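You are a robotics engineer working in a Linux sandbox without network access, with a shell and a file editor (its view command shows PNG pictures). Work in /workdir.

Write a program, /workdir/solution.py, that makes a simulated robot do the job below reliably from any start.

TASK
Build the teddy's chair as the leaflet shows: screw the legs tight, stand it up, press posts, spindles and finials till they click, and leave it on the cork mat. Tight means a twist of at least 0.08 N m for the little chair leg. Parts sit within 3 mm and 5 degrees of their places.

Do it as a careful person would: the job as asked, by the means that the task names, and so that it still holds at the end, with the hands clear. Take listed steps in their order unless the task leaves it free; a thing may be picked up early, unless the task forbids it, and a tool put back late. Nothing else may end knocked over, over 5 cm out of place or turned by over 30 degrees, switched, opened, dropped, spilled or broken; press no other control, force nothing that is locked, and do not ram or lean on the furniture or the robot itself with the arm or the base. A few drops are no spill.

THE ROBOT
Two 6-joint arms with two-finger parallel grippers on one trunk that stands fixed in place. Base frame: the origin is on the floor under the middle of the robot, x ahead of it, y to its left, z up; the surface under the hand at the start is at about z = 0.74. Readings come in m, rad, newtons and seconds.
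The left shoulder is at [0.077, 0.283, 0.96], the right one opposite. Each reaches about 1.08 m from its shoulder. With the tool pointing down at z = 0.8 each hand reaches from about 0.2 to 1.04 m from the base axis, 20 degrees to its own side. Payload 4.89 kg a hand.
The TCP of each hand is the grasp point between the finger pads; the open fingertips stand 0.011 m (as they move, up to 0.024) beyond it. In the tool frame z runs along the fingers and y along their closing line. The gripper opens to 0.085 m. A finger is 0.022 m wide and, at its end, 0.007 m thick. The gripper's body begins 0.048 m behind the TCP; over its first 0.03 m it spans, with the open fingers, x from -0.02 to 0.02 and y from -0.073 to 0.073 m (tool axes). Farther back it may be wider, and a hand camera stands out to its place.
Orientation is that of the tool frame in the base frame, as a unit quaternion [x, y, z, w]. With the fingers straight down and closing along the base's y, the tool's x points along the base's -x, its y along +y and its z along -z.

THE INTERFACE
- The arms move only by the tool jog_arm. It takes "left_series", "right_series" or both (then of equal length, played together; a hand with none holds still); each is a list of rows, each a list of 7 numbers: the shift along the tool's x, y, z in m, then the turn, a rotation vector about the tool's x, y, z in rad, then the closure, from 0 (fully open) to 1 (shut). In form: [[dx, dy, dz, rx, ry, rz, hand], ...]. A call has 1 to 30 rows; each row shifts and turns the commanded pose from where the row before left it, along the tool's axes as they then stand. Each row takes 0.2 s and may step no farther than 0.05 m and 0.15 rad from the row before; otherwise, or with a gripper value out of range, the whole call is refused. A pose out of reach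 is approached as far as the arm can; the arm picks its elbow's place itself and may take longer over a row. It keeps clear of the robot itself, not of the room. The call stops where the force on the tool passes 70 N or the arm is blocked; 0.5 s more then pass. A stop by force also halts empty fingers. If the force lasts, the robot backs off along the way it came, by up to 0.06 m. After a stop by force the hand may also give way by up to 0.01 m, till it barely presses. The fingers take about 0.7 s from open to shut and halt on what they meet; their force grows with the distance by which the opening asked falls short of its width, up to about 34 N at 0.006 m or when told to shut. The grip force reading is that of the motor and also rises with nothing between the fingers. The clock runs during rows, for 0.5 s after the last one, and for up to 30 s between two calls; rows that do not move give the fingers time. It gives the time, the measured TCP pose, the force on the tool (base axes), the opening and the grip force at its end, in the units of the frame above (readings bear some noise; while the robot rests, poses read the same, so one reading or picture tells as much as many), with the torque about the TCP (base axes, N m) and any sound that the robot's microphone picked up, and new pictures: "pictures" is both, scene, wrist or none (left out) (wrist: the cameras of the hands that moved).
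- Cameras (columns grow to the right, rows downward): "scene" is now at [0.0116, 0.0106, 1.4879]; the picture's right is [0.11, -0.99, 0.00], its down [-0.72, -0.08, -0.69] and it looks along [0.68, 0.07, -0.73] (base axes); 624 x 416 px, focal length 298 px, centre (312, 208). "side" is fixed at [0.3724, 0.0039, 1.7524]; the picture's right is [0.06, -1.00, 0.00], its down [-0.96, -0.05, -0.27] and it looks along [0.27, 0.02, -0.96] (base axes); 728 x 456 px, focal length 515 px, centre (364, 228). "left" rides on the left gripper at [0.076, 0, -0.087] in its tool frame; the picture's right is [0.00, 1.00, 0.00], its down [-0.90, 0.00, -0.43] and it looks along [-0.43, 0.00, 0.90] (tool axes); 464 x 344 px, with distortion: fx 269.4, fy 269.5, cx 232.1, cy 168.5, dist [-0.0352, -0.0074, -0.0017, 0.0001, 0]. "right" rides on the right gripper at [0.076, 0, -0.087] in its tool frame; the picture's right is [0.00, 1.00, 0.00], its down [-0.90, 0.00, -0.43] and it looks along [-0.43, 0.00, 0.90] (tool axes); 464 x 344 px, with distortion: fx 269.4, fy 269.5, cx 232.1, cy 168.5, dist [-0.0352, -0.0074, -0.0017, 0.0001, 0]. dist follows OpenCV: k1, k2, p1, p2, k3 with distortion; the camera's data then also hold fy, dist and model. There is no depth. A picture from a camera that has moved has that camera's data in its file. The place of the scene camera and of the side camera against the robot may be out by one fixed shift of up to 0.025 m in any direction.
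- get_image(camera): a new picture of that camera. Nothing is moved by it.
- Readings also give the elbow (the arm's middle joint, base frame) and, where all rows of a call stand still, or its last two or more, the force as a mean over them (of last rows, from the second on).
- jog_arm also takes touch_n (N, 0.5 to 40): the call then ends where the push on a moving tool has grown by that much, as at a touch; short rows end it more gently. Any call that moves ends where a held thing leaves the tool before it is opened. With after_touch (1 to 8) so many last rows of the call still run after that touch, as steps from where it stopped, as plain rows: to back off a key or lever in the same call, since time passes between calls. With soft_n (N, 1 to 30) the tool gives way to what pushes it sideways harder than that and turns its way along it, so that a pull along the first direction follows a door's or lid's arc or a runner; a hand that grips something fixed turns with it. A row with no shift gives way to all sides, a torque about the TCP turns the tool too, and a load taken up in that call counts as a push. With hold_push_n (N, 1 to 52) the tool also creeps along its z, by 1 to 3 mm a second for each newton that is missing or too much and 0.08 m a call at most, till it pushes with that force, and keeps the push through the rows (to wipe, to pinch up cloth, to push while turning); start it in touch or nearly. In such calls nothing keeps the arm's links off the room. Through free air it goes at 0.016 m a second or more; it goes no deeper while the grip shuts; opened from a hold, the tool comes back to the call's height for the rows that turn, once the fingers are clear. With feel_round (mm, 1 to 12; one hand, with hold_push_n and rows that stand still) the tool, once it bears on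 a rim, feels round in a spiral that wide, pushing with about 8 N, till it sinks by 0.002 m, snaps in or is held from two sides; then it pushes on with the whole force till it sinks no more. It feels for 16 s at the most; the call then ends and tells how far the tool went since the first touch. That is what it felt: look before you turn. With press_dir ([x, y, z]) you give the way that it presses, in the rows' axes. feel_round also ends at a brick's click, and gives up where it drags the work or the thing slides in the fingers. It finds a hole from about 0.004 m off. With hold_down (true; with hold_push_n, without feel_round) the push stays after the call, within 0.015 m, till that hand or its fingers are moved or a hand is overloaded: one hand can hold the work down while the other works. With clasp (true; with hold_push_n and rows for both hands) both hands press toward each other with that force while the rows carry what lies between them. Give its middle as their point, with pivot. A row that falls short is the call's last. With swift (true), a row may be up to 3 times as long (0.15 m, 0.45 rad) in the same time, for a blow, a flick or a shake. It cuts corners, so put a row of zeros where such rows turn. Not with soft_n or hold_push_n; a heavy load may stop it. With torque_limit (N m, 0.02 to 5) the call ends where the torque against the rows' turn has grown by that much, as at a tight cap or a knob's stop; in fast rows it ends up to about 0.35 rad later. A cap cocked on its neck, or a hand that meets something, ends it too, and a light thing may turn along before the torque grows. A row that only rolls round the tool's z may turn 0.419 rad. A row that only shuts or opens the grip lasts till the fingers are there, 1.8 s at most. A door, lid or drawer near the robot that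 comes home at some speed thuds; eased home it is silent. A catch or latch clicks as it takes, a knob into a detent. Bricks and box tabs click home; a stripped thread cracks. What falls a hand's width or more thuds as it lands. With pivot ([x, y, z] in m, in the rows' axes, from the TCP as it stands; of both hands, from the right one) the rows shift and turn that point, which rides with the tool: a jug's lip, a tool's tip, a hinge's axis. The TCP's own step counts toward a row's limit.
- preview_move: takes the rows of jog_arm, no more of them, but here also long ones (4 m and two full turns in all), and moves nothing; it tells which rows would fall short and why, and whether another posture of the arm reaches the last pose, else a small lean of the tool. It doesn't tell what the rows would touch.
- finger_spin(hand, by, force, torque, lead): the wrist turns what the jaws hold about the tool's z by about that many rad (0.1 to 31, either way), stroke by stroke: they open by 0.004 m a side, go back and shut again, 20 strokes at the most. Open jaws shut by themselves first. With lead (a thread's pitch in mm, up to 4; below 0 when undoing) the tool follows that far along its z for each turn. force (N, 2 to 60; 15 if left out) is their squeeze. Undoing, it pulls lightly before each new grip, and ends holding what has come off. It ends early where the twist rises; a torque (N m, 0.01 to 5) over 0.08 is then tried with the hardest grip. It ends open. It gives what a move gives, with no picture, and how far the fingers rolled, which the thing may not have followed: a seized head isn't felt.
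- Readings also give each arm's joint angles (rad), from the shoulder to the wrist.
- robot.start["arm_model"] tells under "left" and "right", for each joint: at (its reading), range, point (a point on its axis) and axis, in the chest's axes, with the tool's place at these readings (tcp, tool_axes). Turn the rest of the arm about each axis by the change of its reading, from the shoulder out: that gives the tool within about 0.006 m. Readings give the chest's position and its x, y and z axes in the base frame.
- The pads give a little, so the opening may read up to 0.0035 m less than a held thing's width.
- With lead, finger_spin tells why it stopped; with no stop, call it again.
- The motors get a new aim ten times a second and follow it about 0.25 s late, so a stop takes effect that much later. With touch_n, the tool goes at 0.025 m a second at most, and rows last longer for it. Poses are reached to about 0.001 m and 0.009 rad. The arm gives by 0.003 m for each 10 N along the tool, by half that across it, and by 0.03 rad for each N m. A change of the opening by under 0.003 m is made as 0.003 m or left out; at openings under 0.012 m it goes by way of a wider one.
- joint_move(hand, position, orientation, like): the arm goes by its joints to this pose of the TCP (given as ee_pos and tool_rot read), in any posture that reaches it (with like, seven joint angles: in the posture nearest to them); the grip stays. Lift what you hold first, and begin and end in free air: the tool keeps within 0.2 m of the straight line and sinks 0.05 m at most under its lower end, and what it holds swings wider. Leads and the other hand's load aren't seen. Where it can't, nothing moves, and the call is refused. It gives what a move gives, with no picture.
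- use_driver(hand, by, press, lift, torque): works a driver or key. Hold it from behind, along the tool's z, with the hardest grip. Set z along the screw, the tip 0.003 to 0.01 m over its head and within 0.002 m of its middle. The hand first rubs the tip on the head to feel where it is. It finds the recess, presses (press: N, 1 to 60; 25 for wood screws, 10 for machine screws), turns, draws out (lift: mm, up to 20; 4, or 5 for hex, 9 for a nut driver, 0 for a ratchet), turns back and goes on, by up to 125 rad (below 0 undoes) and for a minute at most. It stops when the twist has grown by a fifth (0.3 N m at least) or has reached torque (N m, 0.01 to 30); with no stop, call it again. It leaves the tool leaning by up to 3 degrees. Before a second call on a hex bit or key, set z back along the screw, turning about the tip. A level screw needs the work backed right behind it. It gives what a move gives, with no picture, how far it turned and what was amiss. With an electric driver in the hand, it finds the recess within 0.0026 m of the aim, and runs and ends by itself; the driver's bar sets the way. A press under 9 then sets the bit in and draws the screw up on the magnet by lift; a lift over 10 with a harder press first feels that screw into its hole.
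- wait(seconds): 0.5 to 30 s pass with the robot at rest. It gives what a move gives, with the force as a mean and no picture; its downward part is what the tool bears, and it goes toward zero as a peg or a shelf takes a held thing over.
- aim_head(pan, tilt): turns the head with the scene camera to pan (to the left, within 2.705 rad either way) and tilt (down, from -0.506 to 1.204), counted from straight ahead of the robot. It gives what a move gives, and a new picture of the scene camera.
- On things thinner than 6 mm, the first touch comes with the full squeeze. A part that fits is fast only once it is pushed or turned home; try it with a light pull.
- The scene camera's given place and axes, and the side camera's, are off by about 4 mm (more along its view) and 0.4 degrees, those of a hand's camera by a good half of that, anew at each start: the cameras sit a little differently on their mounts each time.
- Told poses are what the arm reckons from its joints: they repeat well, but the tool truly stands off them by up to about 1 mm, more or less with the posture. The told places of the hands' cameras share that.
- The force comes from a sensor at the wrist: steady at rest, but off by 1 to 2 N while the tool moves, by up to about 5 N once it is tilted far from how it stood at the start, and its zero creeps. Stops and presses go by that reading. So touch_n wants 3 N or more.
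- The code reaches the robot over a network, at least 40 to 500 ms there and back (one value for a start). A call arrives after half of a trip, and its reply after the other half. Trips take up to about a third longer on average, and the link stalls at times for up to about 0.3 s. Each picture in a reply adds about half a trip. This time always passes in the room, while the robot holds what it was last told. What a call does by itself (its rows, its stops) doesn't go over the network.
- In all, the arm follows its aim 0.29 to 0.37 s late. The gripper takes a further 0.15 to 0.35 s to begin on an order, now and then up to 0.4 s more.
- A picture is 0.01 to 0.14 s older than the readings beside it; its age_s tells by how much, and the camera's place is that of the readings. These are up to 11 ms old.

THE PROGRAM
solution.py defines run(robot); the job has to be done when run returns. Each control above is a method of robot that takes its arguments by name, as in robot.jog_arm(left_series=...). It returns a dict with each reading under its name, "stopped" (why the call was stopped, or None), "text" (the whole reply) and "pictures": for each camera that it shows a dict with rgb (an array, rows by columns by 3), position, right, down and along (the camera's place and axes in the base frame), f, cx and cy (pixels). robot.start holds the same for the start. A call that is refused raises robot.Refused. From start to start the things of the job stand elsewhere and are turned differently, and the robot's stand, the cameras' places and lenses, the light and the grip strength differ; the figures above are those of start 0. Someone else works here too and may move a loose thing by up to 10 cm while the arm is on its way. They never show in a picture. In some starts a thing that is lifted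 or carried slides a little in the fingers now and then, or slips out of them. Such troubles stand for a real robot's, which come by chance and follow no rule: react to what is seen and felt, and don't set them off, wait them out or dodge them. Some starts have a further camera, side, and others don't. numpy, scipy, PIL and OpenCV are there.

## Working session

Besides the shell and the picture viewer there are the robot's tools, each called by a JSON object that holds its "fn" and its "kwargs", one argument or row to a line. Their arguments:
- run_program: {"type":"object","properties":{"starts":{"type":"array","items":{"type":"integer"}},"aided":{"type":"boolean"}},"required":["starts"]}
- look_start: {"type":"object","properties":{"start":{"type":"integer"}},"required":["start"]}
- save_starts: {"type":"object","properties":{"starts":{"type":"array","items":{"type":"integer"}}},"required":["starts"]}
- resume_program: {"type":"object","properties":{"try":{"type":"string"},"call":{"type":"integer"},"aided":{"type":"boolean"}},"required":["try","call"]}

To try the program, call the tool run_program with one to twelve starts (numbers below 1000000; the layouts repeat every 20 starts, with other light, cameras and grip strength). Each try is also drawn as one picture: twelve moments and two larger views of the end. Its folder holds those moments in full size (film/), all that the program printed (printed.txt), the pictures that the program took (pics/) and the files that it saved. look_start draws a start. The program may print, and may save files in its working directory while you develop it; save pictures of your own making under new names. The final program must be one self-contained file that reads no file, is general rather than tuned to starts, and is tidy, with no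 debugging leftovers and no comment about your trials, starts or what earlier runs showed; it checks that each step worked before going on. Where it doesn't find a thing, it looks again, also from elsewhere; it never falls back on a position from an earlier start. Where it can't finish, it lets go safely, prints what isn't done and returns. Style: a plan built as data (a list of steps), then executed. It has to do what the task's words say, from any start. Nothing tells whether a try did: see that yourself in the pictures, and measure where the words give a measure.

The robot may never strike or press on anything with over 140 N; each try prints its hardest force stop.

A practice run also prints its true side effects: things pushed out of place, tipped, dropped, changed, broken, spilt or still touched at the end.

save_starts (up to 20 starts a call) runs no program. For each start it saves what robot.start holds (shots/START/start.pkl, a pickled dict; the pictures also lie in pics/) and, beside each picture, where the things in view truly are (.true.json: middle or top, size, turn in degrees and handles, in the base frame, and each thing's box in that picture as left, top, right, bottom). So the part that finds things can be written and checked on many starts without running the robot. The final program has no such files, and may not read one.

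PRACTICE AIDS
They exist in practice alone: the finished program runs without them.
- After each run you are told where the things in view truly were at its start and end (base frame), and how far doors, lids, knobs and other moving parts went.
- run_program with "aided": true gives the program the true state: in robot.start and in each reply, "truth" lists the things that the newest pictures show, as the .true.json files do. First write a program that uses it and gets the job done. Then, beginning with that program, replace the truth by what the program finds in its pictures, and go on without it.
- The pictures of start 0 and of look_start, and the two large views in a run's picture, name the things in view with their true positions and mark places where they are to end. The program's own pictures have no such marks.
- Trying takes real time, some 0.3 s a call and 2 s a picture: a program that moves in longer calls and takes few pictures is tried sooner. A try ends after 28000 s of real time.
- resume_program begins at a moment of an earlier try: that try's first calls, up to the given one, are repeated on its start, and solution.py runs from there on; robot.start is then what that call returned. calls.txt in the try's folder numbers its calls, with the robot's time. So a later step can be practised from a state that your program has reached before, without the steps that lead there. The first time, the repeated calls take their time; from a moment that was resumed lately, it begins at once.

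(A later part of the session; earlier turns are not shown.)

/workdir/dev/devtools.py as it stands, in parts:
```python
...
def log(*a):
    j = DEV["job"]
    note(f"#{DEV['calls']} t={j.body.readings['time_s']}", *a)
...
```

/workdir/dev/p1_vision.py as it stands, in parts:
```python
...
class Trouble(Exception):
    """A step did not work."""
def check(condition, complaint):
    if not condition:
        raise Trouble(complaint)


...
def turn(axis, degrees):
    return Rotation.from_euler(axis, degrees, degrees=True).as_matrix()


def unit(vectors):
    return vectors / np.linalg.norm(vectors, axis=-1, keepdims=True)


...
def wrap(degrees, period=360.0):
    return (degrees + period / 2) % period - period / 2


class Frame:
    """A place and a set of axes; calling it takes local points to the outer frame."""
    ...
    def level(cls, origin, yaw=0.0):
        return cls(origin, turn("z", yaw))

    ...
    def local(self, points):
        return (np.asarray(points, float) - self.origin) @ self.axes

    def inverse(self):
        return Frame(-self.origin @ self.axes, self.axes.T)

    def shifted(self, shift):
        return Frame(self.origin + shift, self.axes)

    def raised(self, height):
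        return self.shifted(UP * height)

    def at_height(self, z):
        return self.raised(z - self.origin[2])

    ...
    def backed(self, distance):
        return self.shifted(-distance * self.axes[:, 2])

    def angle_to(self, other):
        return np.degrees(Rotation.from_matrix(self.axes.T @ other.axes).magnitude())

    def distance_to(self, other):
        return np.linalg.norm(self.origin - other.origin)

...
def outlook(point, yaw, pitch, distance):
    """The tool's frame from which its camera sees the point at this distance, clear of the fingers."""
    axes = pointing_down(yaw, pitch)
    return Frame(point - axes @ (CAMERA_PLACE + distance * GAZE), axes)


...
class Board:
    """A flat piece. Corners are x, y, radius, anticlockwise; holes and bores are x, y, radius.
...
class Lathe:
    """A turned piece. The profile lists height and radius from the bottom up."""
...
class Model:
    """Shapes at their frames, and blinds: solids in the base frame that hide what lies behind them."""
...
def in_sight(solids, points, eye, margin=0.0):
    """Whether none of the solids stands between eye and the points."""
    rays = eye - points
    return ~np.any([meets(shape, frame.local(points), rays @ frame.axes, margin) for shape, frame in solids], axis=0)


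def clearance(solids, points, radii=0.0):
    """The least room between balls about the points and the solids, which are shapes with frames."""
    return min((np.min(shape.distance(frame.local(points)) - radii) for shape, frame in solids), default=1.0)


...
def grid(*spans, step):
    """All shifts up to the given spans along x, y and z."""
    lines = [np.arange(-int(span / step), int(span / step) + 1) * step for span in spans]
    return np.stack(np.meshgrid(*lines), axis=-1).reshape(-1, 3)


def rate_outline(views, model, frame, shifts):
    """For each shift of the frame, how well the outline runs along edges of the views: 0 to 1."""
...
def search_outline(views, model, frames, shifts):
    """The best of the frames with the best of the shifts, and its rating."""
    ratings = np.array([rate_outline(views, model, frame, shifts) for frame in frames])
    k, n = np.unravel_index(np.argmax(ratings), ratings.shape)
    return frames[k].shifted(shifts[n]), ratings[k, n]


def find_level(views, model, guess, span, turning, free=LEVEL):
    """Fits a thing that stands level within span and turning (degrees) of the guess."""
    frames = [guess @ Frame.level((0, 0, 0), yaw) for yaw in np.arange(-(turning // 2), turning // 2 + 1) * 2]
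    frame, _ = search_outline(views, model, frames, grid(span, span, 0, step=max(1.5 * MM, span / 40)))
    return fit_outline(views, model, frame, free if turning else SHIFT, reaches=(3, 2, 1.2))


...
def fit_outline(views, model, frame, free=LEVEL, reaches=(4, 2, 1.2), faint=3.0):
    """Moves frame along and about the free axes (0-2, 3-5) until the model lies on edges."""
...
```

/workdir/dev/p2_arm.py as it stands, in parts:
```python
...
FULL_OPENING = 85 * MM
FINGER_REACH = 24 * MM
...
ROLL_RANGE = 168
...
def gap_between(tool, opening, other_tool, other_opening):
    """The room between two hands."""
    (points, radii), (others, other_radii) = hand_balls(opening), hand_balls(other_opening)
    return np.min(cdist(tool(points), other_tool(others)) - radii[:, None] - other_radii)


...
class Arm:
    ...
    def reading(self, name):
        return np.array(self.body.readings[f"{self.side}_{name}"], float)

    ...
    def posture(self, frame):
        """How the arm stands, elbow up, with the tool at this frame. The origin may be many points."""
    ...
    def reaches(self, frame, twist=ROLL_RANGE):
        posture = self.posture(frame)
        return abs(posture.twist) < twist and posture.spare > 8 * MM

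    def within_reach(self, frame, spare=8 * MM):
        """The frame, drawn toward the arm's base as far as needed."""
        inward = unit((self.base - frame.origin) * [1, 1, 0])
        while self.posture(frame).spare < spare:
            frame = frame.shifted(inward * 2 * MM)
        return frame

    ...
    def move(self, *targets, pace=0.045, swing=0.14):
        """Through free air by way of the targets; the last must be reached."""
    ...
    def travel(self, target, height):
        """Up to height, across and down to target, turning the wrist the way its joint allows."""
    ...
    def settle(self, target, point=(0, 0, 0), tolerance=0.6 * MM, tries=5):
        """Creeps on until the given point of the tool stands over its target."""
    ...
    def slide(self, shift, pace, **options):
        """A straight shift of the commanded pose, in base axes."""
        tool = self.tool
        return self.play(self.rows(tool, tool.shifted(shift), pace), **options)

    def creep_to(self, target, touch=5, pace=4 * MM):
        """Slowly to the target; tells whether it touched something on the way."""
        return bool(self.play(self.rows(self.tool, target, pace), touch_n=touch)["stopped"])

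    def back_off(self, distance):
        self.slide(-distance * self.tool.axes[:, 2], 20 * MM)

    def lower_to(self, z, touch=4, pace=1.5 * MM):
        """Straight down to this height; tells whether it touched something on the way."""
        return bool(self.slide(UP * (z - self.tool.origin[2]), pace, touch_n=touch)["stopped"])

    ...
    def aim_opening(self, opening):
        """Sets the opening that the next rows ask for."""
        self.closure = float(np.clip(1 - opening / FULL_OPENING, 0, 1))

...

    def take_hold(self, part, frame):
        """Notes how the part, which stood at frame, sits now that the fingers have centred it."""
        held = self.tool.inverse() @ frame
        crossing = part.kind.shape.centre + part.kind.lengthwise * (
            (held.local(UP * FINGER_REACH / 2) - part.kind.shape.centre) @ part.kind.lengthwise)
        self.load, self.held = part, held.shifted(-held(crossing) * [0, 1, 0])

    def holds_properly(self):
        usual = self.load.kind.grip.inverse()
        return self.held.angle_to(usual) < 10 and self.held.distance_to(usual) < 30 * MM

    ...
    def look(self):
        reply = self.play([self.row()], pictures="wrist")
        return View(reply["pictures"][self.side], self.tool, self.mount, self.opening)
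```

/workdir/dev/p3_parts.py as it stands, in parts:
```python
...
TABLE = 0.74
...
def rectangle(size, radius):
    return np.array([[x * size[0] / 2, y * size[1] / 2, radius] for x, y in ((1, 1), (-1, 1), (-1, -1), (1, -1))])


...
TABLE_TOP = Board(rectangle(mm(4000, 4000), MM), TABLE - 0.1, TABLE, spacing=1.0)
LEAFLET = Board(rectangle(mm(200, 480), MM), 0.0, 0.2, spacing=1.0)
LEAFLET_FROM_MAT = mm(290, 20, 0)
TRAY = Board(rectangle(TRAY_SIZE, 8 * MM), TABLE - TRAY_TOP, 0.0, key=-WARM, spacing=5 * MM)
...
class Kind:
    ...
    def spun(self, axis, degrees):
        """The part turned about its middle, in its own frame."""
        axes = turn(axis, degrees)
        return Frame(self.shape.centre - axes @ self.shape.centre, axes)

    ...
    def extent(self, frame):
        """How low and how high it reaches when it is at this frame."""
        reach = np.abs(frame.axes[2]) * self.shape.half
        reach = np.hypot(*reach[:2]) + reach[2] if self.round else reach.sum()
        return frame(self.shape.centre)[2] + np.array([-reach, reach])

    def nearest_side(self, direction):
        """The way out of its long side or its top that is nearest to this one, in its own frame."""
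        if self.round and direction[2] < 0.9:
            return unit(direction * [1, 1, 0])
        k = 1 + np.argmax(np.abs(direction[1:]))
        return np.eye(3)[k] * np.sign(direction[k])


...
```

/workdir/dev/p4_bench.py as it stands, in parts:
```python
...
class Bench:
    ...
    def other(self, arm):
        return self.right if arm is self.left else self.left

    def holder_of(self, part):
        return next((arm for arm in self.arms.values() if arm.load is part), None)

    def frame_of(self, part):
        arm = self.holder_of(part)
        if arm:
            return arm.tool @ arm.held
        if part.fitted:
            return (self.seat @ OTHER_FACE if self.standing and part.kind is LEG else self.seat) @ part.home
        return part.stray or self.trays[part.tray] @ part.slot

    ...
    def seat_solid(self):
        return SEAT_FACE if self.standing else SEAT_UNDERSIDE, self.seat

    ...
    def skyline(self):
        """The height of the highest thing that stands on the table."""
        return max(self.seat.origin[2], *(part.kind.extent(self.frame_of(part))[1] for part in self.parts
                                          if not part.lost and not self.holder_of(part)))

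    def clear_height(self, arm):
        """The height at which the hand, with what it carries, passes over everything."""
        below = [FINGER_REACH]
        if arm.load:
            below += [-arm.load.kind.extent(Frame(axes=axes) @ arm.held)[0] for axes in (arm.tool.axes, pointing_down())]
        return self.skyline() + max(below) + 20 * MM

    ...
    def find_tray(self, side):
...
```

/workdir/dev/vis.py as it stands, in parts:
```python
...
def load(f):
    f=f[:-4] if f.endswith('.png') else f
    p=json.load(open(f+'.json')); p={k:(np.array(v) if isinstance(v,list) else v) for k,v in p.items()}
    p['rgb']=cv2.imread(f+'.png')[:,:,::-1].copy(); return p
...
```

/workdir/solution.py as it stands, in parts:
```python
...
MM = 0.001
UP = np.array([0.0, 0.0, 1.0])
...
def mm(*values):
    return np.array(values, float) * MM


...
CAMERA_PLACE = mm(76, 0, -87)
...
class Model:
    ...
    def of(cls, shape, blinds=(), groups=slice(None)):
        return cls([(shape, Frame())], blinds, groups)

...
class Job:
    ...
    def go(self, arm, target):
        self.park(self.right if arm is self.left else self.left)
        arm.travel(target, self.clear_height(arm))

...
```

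```bash
cd /workdir; python3 - <<'E'
f='dev/p2_arm.py'
s=open(f).read(); i=s.index('    def take_hold('); j=s.index('    def holds_properly')
s=s[:i]+'''    def take_hold(self, part, frame, grip):
        """Notes how the part, which stood at frame, sits now that the fingers have centred it."""
        self.load, self.held = part, grip.inverse()
        self.held.origin[::2] = self.tool.local(frame.origin)[::2]
        part.lost = False

    @property
    def is_empty(self):
        return self.opening < 3 * MM

'''+s[j:]
open(f,'w').write(s)
E
cat > dev/p5_search.py <<'E'


# ---------------------------------------------------------------- looking for a part that went astray

COLUMN = UP * np.arange(0, 0.3, 0.025)[:, None]


def fit_freely(views, kind, frame, blinds):
    """Fits a part in any attitude near this one, either way round."""
    model, fits = Model.of(kind.shape, blinds), []
    free = range(5) if kind.round else range(6)
    lengthwise = frame.axes @ kind.lengthwise
    for reversal in kind.reversals:
        found = frame @ reversal
        for _ in range(2):
            found, _ = search_outline(views, model, [found], lengthwise * np.arange(-12, 13)[:, None] * MM)
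            found = fit_outline(views, model, found, free, (3, 2)).frame
        fit = fit_outline(views, model, found, free, (1.5, 1.2))
        fits.append((rate_outline(views, model, fit.frame, np.zeros((1, 3)))[0] + fit.share, fit))
    log("freely", [(round(float(r), 2), round(float(f.share), 2)) for r, f in fits])
    return max(fits, key=lambda rated: rated[0])[1]


class Finder(Bench):
    """Looks for lost parts."""

    def free_arms(self):
        return [arm for arm in self.arms.values() if not arm.load and not arm.has_chair]

    def obstacles(self, near, but=()):
        """What stands about near this point, the other hand included where it has the chair."""
        solids = [self.seat_solid(), *self.solids(but)]
        solids += [(HAND_SHAPE, arm.tool) for arm in self.arms.values() if arm.has_chair]
        return [(shape, frame) for shape, frame in solids if shape.distance(frame.local(near)) < 0.4]

    def leaflet(self):
        return [(LEAFLET, Frame(self.mat.origin + LEAFLET_FROM_MAT))]

    def lookouts(self):
        """Hands and places from which all of the table within reach is seen, under the seat too."""
        places = []
        for arm in self.free_arms():
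            seat, tray = (frame.at_height(TABLE).origin for frame in (self.seat, self.trays[arm.side]))
            aside = mm(0, arm.sign, 0)
            for point, yaw, pitch in ((tray - 30 * aside, 0, -15), (seat + 60 * aside, -80, 5), (seat, -15, 12),
                                      (tray + 200 * aside, 0, -15), (tray + mm(240, 0, 0), 0, 10),
                                      (tray - 140 * aside - mm(90, 0, 0), 0, -15)):
                place = outlook(point, arm.sign * yaw, pitch, 0.46)
                places.append((point, arm, arm.within_reach(place.at_height(max(place.origin[2], self.clear_height(arm))))))
        return places

    def vantages(self, part, frame):
        """A hand and two places, well apart, from which it sees much of the part from nearby."""
        line, lengthwise = frame(part.kind.line()), frame.axes @ part.kind.lengthwise
        centre = line.mean(axis=0)
        obstacles, options = self.obstacles(centre, [part]), []
        solids = obstacles + self.floors() + self.leaflet()
        nearest = max(0.14, 2.3 * part.kind.shape.half.max())
        for arm, yaw, pitch in itertools.product(self.free_arms(), range(0, 360, 30), (-15, 5, 25)):
            for distance in nearest * 1.25 ** np.arange(7):
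                place = outlook(centre, yaw, pitch, distance)
                if arm.reaches(place) and arm.room(solids, place, FULL_OPENING, self.descent(arm, place)) > 15 * MM:
                    eye = place(CAMERA_PLACE)
                    seen = in_sight(obstacles, line, eye, -MM).mean()
                    options.append((seen ** 2 / distance, arm, place, np.cross(unit(eye - centre), lengthwise)))
                    break
        pairs = [(min(a[0], b[0]) * min(np.linalg.norm(np.cross(a[3], b[3])), 0.7), a[1], [a[2], b[2]])
                 for a, b in itertools.combinations(options, 2) if a[1] is b[1]]
        check(pairs, f"a {part.kind.name} lies out of reach")
        return max(pairs, key=lambda pair: pair[0])[1:]

    def descent(self, arm, place):
        """The shifts through which the hand comes down to this place."""
        top = arm.within_reach(place.at_height(max(place.origin[2], self.clear_height(arm))))
        return np.linspace(0, 1, 2 + int(top.distance_to(place) / 0.025))[:, None] * (top.origin - place.origin)

    def look_closely(self, part, frame):
        arm, places = self.vantages(part, frame)
        views = []
        for place in places:
            arm.aim_opening(FULL_OPENING)
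            self.go(arm, place)
            views.append(arm.look())
        fit = fit_freely(views, part.kind, frame, self.obstacles(frame.origin, [part]) + self.floors()[2:])
        log("closely", arm.side, fit); true_part(part, fit.frame)
        return fit

    def search(self, part):
        """The frame of a lost part."""
        frame = dev_find(self, part)
        fit = self.look_closely(part, frame)
        check(fit.share > 0.4, f"a {part.kind.name} is not to be found")
        return fit.frame
E
cat > dev/p6_handling.py <<'E'


# ---------------------------------------------------------------- getting a part into a hand

# Grip is the tool's frame in the part's; withdrawal the shift after which the way up is free.
Grasp = namedtuple("Grasp", "cost arm grip opening withdrawal")
PAD = 11 * MM
HOP = UP * 6 * MM


def side_grips(kind, frame):
    """Grips across a part that lies at this frame, each with a cost and the width to be gripped."""
    up = kind.nearest_side(frame.axes[2] * [1, 1, not kind.round])
    length = kind.shape.half @ kind.lengthwise
    width = 2 * (kind.shape.half[0] if kind.round else kind.shape.half @ np.abs(np.cross(up, kind.lengthwise)))
    for spot, way, pitch, roll, depth in itertools.product(
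            kind.spots, (1, -1), (0, 15, -15, 30, -30, 45, -45), (0, 12, -12) if kind.round else (0,),
            mm(3, 4, 5.5, 7.5, 10)):
        ahead = way * kind.lengthwise
        axes = np.c_[ahead, np.cross(-up, ahead), -up] @ turn("x", roll) @ turn("y", pitch)
        cos, sin = np.cos(np.radians(pitch)), np.sin(np.radians(abs(pitch)))
        tip = (depth - PAD * sin) / cos
        contact = PAD / cos + min(PAD / cos, tip / sin if pitch else 1.0)
        offset = spot - kind.shape.centre @ kind.lengthwise
        if min(length - abs(offset) + contact / 2, contact) < 4.5 * MM:
            continue
        crossing = kind.shape.centre + offset * kind.lengthwise - np.sign(pitch) * (PAD / cos - contact / 2) * ahead
        cost = abs(pitch) / 25 + abs(roll) / 8 + 12 * MM / depth + abs(offset) / 0.1
        yield cost, Frame(crossing - (FINGER_REACH - tip) * axes[:, 2], axes), width


def taking_grip(kind, given, opening):
    """How a second hand can take the part as usual while it is held so: a likeness and a grip."""
    shifts = mm([0, 0, 0], [0, 0, 4], [0, 0, 9.5]) if kind.round else np.outer((0, 7, -7, 14, -14), mm(1, 0, 0))
    likenesses = kind.likenesses
    if kind.round:
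        yaw = np.degrees(np.arctan2(given.axes[1, 2], given.axes[0, 2]))
        likenesses = [kind.spun("z", yaw) @ likeness for likeness in likenesses]
    for shift, likeness in itertools.product(shifts, likenesses):
        grip = kind.grip.shifted(shift)
        taking = likeness @ grip
        if (-0.35 < taking.axes[:, 2] @ given.axes[:, 2] < 0.55
                and gap_between(given, opening, taking, kind.width + 18 * MM) > 2 * MM):
            return likeness, grip
    return None


class Handler(Finder):
    """Takes parts up, from their slots or from wherever they have come to lie."""

    def fetch(self, part):
        """Gets the part into a hand in the usual grip, unless it turns out to be in its place."""
        for _ in range(8):
            arm = self.holder_of(part)
            if part.fitted or arm and arm.holds_properly():
                return
            if arm and taking_grip(part.kind, arm.held.inverse(), arm.opening):
                self.hand_over(arm)
            elif arm:
                self.lay_aside(arm)
            elif part.lost:
                self.retrieve(part)
            else:
                self.pick(part)
        raise Trouble(f"a {part.kind.name} does not come to hand")

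    def grip_for(self, part, frame):
        """The part's usual grip, or the opposite one where the wrist cannot turn that far."""
        grip = part.kind.grip.at_height(max(part.kind.hold, FINGER_REACH + MM)) if part.stray else part.kind.grip
        if abs(self.arms[part.hand].posture(frame @ grip).twist) < ROLL_RANGE:
            return grip
        return Frame.level((0, 0, 0), 180) @ grip

    def locate(self, part):
        """Looks at the part from above and gives its frame, or None if it is not there."""
        arm, kind = self.arms[part.hand], part.kind
        guess = self.frame_of(part)
        above = guess @ self.grip_for(part, guess).at_height(max(kind.shape.top + 45 * MM, 110 * MM))
        self.go(arm, arm.within_reach(above))
        view = arm.look()
        if not part.stray:
            tray = self.trays[part.tray]
            fit = fit_outline([view], Model.of(TRAY, self.solids()), tray)
            log("tray", round(fit.share, 2), (fit.frame(part.slot.origin) - tray(part.slot.origin)) / MM)
            if fit.share > 0.6:
                self.trays[part.tray] = fit.frame
            guess = self.frame_of(part)
        blinds = self.obstacles(guess.origin, [part]) + self.floors()[2:]
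        fit = find_level([view], Model.of(kind.shape, blinds), guess, 6 * MM, 0 if kind.round else 6)
        log("part", kind.name, round(fit.share, 2), guess.local(fit.frame.origin) / MM, round(wrap(fit.frame.yaw - guess.yaw), 2))
        if fit.share < 0.45:
            return None
        return guess if kind.round and not part.stray and guess.distance_to(fit.frame) < 1.5 * MM else fit.frame

    def pick(self, part):
        """Takes a part that stands upright."""
        arm, kind = self.arms[part.hand], part.kind
        arm.aim_opening(kind.width + 18 * MM)
        frame = self.locate(part)
        if frame is None:
            tray = self.trays[part.tray]
            self.find_tray(part.tray)
            if part.stray or tray.distance_to(self.trays[part.tray]) < 4 * MM:
                part.stray, part.lost = self.frame_of(part), True
            return
        grip = self.grip_for(part, frame)
        arm.move(frame @ grip.at_height(max(kind.shape.top, kind.hold) + FINGER_REACH + 8 * MM), pace=0.025)
        check(not arm.lower_to((frame @ grip).origin[2], touch=6, pace=4 * MM), f"something is in the way of a {kind.name}")
        arm.settle(frame @ grip)
        width = arm.grip(0)
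        log("grip", width)
        check(abs(width - kind.width) < 2.5 * MM, f"the hand did not get a good hold of a {kind.name}")
        arm.take_hold(part, frame, grip)
        arm.slide(UP * 24 * MM, 6 * MM)

    def let_go(self, arm, part):
        top = part.kind.extent(self.frame_of(part))[1]
        arm.grip(arm.opening + 14 * MM)
        arm.load = None
        arm.slide(UP * max(top + FINGER_REACH + 12 * MM - arm.tool.origin[2], 20 * MM), 20 * MM)

    def retrieve(self, part):
        """Finds a lost part and takes it up as it lies, if it does not stand ready to be picked."""
        frame = self.search(part)
        part.stray = frame
        upright = min((frame @ likeness for likeness in part.kind.likenesses), key=lambda like: like.tilt)
        if upright.tilt < 6 and self.stands_ready(part, Frame.level(upright.origin, upright.yaw)):
            return
        grasp = self.plan_grasp(part, frame)
        check(grasp, f"a {part.kind.name} lies where no hand gets at it")
        self.take_up(part, frame, grasp)

    def stands_ready(self, part, frame):
        """Tells whether the upright part is in its place, or a hand has room for the usual grip."""
        kind, home = part.kind, self.seat @ part.home
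        if (self.standing and np.abs(home.local(frame.origin) / [1, 1, 2]).max() < 2 * MM
                and (kind.round or abs(wrap(frame.yaw - home.yaw, 180)) < 4)):
            part.fitted, part.lost = True, False
            return True
        obstacles, options = self.obstacles(frame.origin, [part]), []
        for arm, yaw in itertools.product(self.free_arms(), range(0, 360, 20) if kind.round else (0, 180)):
            turned = frame.turned("z", yaw)
            tool = turned @ kind.grip
            if arm.reaches(tool, 180) and arm.reaches(tool.raised(0.08), 180):
                room = arm.room(obstacles, tool, kind.width + 18 * MM, self.descent(arm, tool))
                awkward = abs(arm.posture(tool).twist) / 180 + (arm.side != part.tray)
                options.append((min(room, 15 * MM) - 3 * MM * awkward, room, arm, turned if kind.round else frame))
        _, room, arm, turned = max(options, key=lambda option: option[0], default=(0, 0, None, None))
        log("stands", room / MM, turned)
        if room > 2 * MM:
            part.stray, part.hand, part.lost = turned, arm.side, False
        return not part.lost

    def plan_grasp(self, part, frame):
        """The best way to take the part as it lies; one that the other hand can follow is best."""
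        kind, line = part.kind, frame(part.kind.line())
        centre, lengthwise = line.mean(axis=0), frame.axes @ kind.lengthwise
        floors, obstacles = self.floors(), self.obstacles(centre, [part])
        if centre[2] > self.seat.origin[2]:
            floors.append(obstacles.pop(0))
        withdrawals = [shift * lengthwise for shift in mm(0, 40, -40, 80, -80, 120, -120)]
        withdrawals = [(shift, path) for shift, path in ((shift, np.linspace(0, 1, 9)[:, None] * (shift + HOP))
                                                        for shift in withdrawals)
                       if clearance(obstacles + floors, line + np.r_[path[1:], path[-1] + COLUMN][:, None]) > 2 * MM]
        best = None
        for cost, grip, width in sorted(side_grips(kind, frame), key=lambda option: option[0]):
            if best and cost > best.cost:
                break
            tool, opening = frame @ grip, width + 12 * MM
            for arm in self.free_arms():
                if not arm.reaches(tool) or arm.room(floors, tool, opening) < 0 or arm.room(obstacles, tool, opening) < 0:
                    continue
                for shift, path in withdrawals:
                    path = np.r_[path, path[-1] + self.descent(arm, tool.shifted(path[-1]))]
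                    room = arm.room(obstacles, tool, opening, path)
                    if room > 0 and arm.reaches(tool.shifted(shift)) and arm.room(floors, tool, opening, path) >= 0:
                        total = (cost + max(0, 12 * MM - room) / (3 * MM) + np.linalg.norm(shift) / 0.03
                                 + 6 * (arm.room(self.leaflet(), tool, opening, path) < 0)
                                 + 5 * (taking_grip(kind, grip, width) is None) + 0.3 * (arm.side == part.tray))
                        if not best or total < best.cost:
                            best = Grasp(total, arm, grip, opening, shift)
                        break
        if best: log("grasp", round(best.cost, 1), best.arm.side, best.grip.origin / MM, best.grip.axes[:, 2], best.withdrawal / MM, best.arm.posture(frame @ best.grip)[:2])
        return best

    def take_up(self, part, frame, grasp):
        arm, tool = grasp.arm, frame @ grasp.grip
        entry = tool.shifted(grasp.withdrawal + HOP)
        arm.aim_opening(grasp.opening)
        self.go(arm, entry.raised(45 * MM))
        arm.settle(entry.raised(45 * MM), tolerance=MM)
        check(not arm.creep_to(entry), f"something is in the way of a {part.kind.name}")
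        if arm.creep_to(tool, touch=3.5, pace=2 * MM):
            check(arm.tool.distance_to(tool) < 4 * MM, f"something is in the way of a {part.kind.name}")
            arm.slide(UP * 1.5 * MM, 2 * MM)
        else:
            arm.settle(tool)
        width = arm.grip(0)
        log("grip", width, (arm.tool.origin - tool.origin) / MM)
        check(5 * MM < width < grasp.opening - 9 * MM, f"the hand did not get a good hold of a {part.kind.name}")
        arm.take_hold(part, frame, grasp.grip)
        arm.move(entry, entry.raised(30 * MM), pace=8 * MM)

    def lay_aside(self, arm):
        """Puts what the hand holds down on the free table beside its tray."""
        part, kind = arm.load, arm.load.kind
        up = kind.nearest_side(arm.held.local(arm.held.origin - UP))
        ahead = kind.lengthwise if abs(up @ kind.lengthwise) < 0.5 else np.eye(3)[0]
        resting = Frame(axes=[ahead, np.cross(up, ahead), up])
        resting = resting.shifted(-resting(kind.shape.centre) * [1, 1, 0] - UP * kind.extent(resting)[0])
        spot = (self.trays[arm.side] @ Frame(mm(-10, arm.sign * 180, 0))).at_height(TABLE)
        solids, options = self.obstacles(spot.origin, [part]), []
        for yaw in (0, 180, 25, -25, 155, -155, 50, -50, 130, -130):
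            frame = spot.turned("z", yaw) @ resting
            tool = frame @ arm.held.inverse()
            if (arm.reaches(tool) and (kind.round or frame.tilt > 45 or arm.reaches(frame @ kind.grip))
                    and arm.room(solids, tool, 40 * MM, self.descent(arm, tool)) > 10 * MM):
                options.append((frame, tool))
        check(options, f"there is no room to put a {kind.name} down")
        frame, tool = options[0]
        self.go(arm, tool.raised(45 * MM))
        touched = arm.lower_to(tool.origin[2] - 8 * MM, pace=2.5 * MM)
        log("laid", touched, (arm.tool.origin - tool.origin) / MM)
        part.stray, part.hand = frame, arm.side
        self.let_go(arm, part)
        part.lost = frame.tilt > 5

    def meeting_place(self, giver, given, taking):
        """The part's frame in free air at which both hands, leaning toward each other, reach it."""
        taker, kind = self.other(giver), giver.load.kind
        down, across = (unit(given.axes[:, 2] + sign * taking.axes[:, 2]) for sign in (1, -1))
        across = -giver.sign * across
        upright = Frame(axes=[np.cross(across, -down), across, -down])
        upright = upright.shifted(-upright((given.origin + taking.origin) / 2))
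        first, last = self.trays["left"].origin, self.mat.origin * [1, 0, 0] - mm(60, 0, 0)
        for share, yaw in itertools.product(np.linspace(0, 1, 9), (0, 20, -20, 40, -40)):
            frame = Frame.level(first + share * (last - first), yaw).at_height(self.skyline() + 0.11) @ upright
            if (giver.reaches(frame @ given) and taker.reaches(frame @ taking, ROLL_RANGE - 35)
                    and taker.reaches((frame @ taking).backed(0.12))):
                return frame
        raise Trouble(f"the hands cannot meet to pass a {kind.name}")

    def hand_over(self, giver):
        """The other hand looks at the part in this one and takes it in the usual grip."""
        part, kind, taker = giver.load, giver.load.kind, self.other(giver)
        likeness, grip = taking_grip(kind, giver.held.inverse(), giver.opening)
        given = giver.held.inverse()
        frame = self.meeting_place(giver, given, likeness @ grip)
        self.go(giver, frame @ given)
        away = max(kind.shape.top - kind.hold, 0) + FINGER_REACH + 45 * MM
        views = []
        taker.aim_opening(FULL_OPENING)
        for yaw in (-35, 35):
            taker.travel((frame @ likeness @ grip).backed(away).turned("z", yaw), 0.0)
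            views.append(taker.look())
        self.examine(giver, views)
        taking = taking_grip(kind, giver.held.inverse(), giver.opening)
        check(taking, f"a {kind.name} has slid too far to be passed on")
        frame, grip = giver.tool @ giver.held @ taking[0], taking[1]
        taker.aim_opening(kind.width + 18 * MM)
        taker.travel((frame @ grip).backed(away), 0.0)
        taker.settle((frame @ grip).backed(away - 35 * MM))
        check(not taker.creep_to(frame @ grip), f"something is in the way of a {kind.name}")
        taker.settle(frame @ grip)
        width = taker.grip(0)
        log("taken", width, taker.reading("force"), giver.reading("force"))
        check(abs(width - kind.width) < 2.5 * MM, f"the hand did not get a good hold of a {kind.name}")
        giver.grip(giver.opening + 14 * MM)
        giver.load, part.hand = None, taker.side
        taker.take_hold(part, frame, grip)
        giver.back_off(70 * MM)

    def examine(self, arm, views):
        """Finds how the part sits in this hand, from the other hand's views."""
        kind, tool = arm.load.kind, arm.tool
        fingers = [(FINGER, tool @ Frame([0, side * (arm.opening / 2 + 4 * MM), 0])) for side in (1, -1)]
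        model = Model.of(kind.shape, fingers)
        pad = tool @ Frame(UP * 16 * MM)
        frames = [pad.turned("y", pitch) @ pad.inverse() @ tool @ arm.held for pitch in range(-12, 13, 3)]
        shifts = grid(*(3 * MM + 18 * MM * kind.lengthwise), step=1.5 * MM) @ frames[4].axes.T
        frame, _ = search_outline(views, model, frames, shifts)
        fit = fit_outline(views, model, frame, range(5 if kind.round else 6), (2.5, 1.5, 1, 1))
        log("examined", round(fit.share, 2), frames[4].local(fit.frame.origin) / MM, frames[4].angle_to(fit.frame)); true_part(arm.load, fit.frame)
        check(fit.share > 0.4, f"a {kind.name} is not seen well in the hand")
        arm.held = tool.inverse() @ fit.frame
E
python3 - <<'E'
f='/workdir/dev/p3_parts.py'
s=open(f).read()
s=s.replace('''LEAFLET = ''','''FINGER = Board(rectangle(mm(22, 8), MM), -20 * MM, FINGER_REACH)
HAND_SHAPE = Lathe(mm((-300, 100), (0, 100)), spacing=50 * MM)
LEAFLET = ''',1)
open(f,'w').write(s)
E
```

```text
(no output)
```

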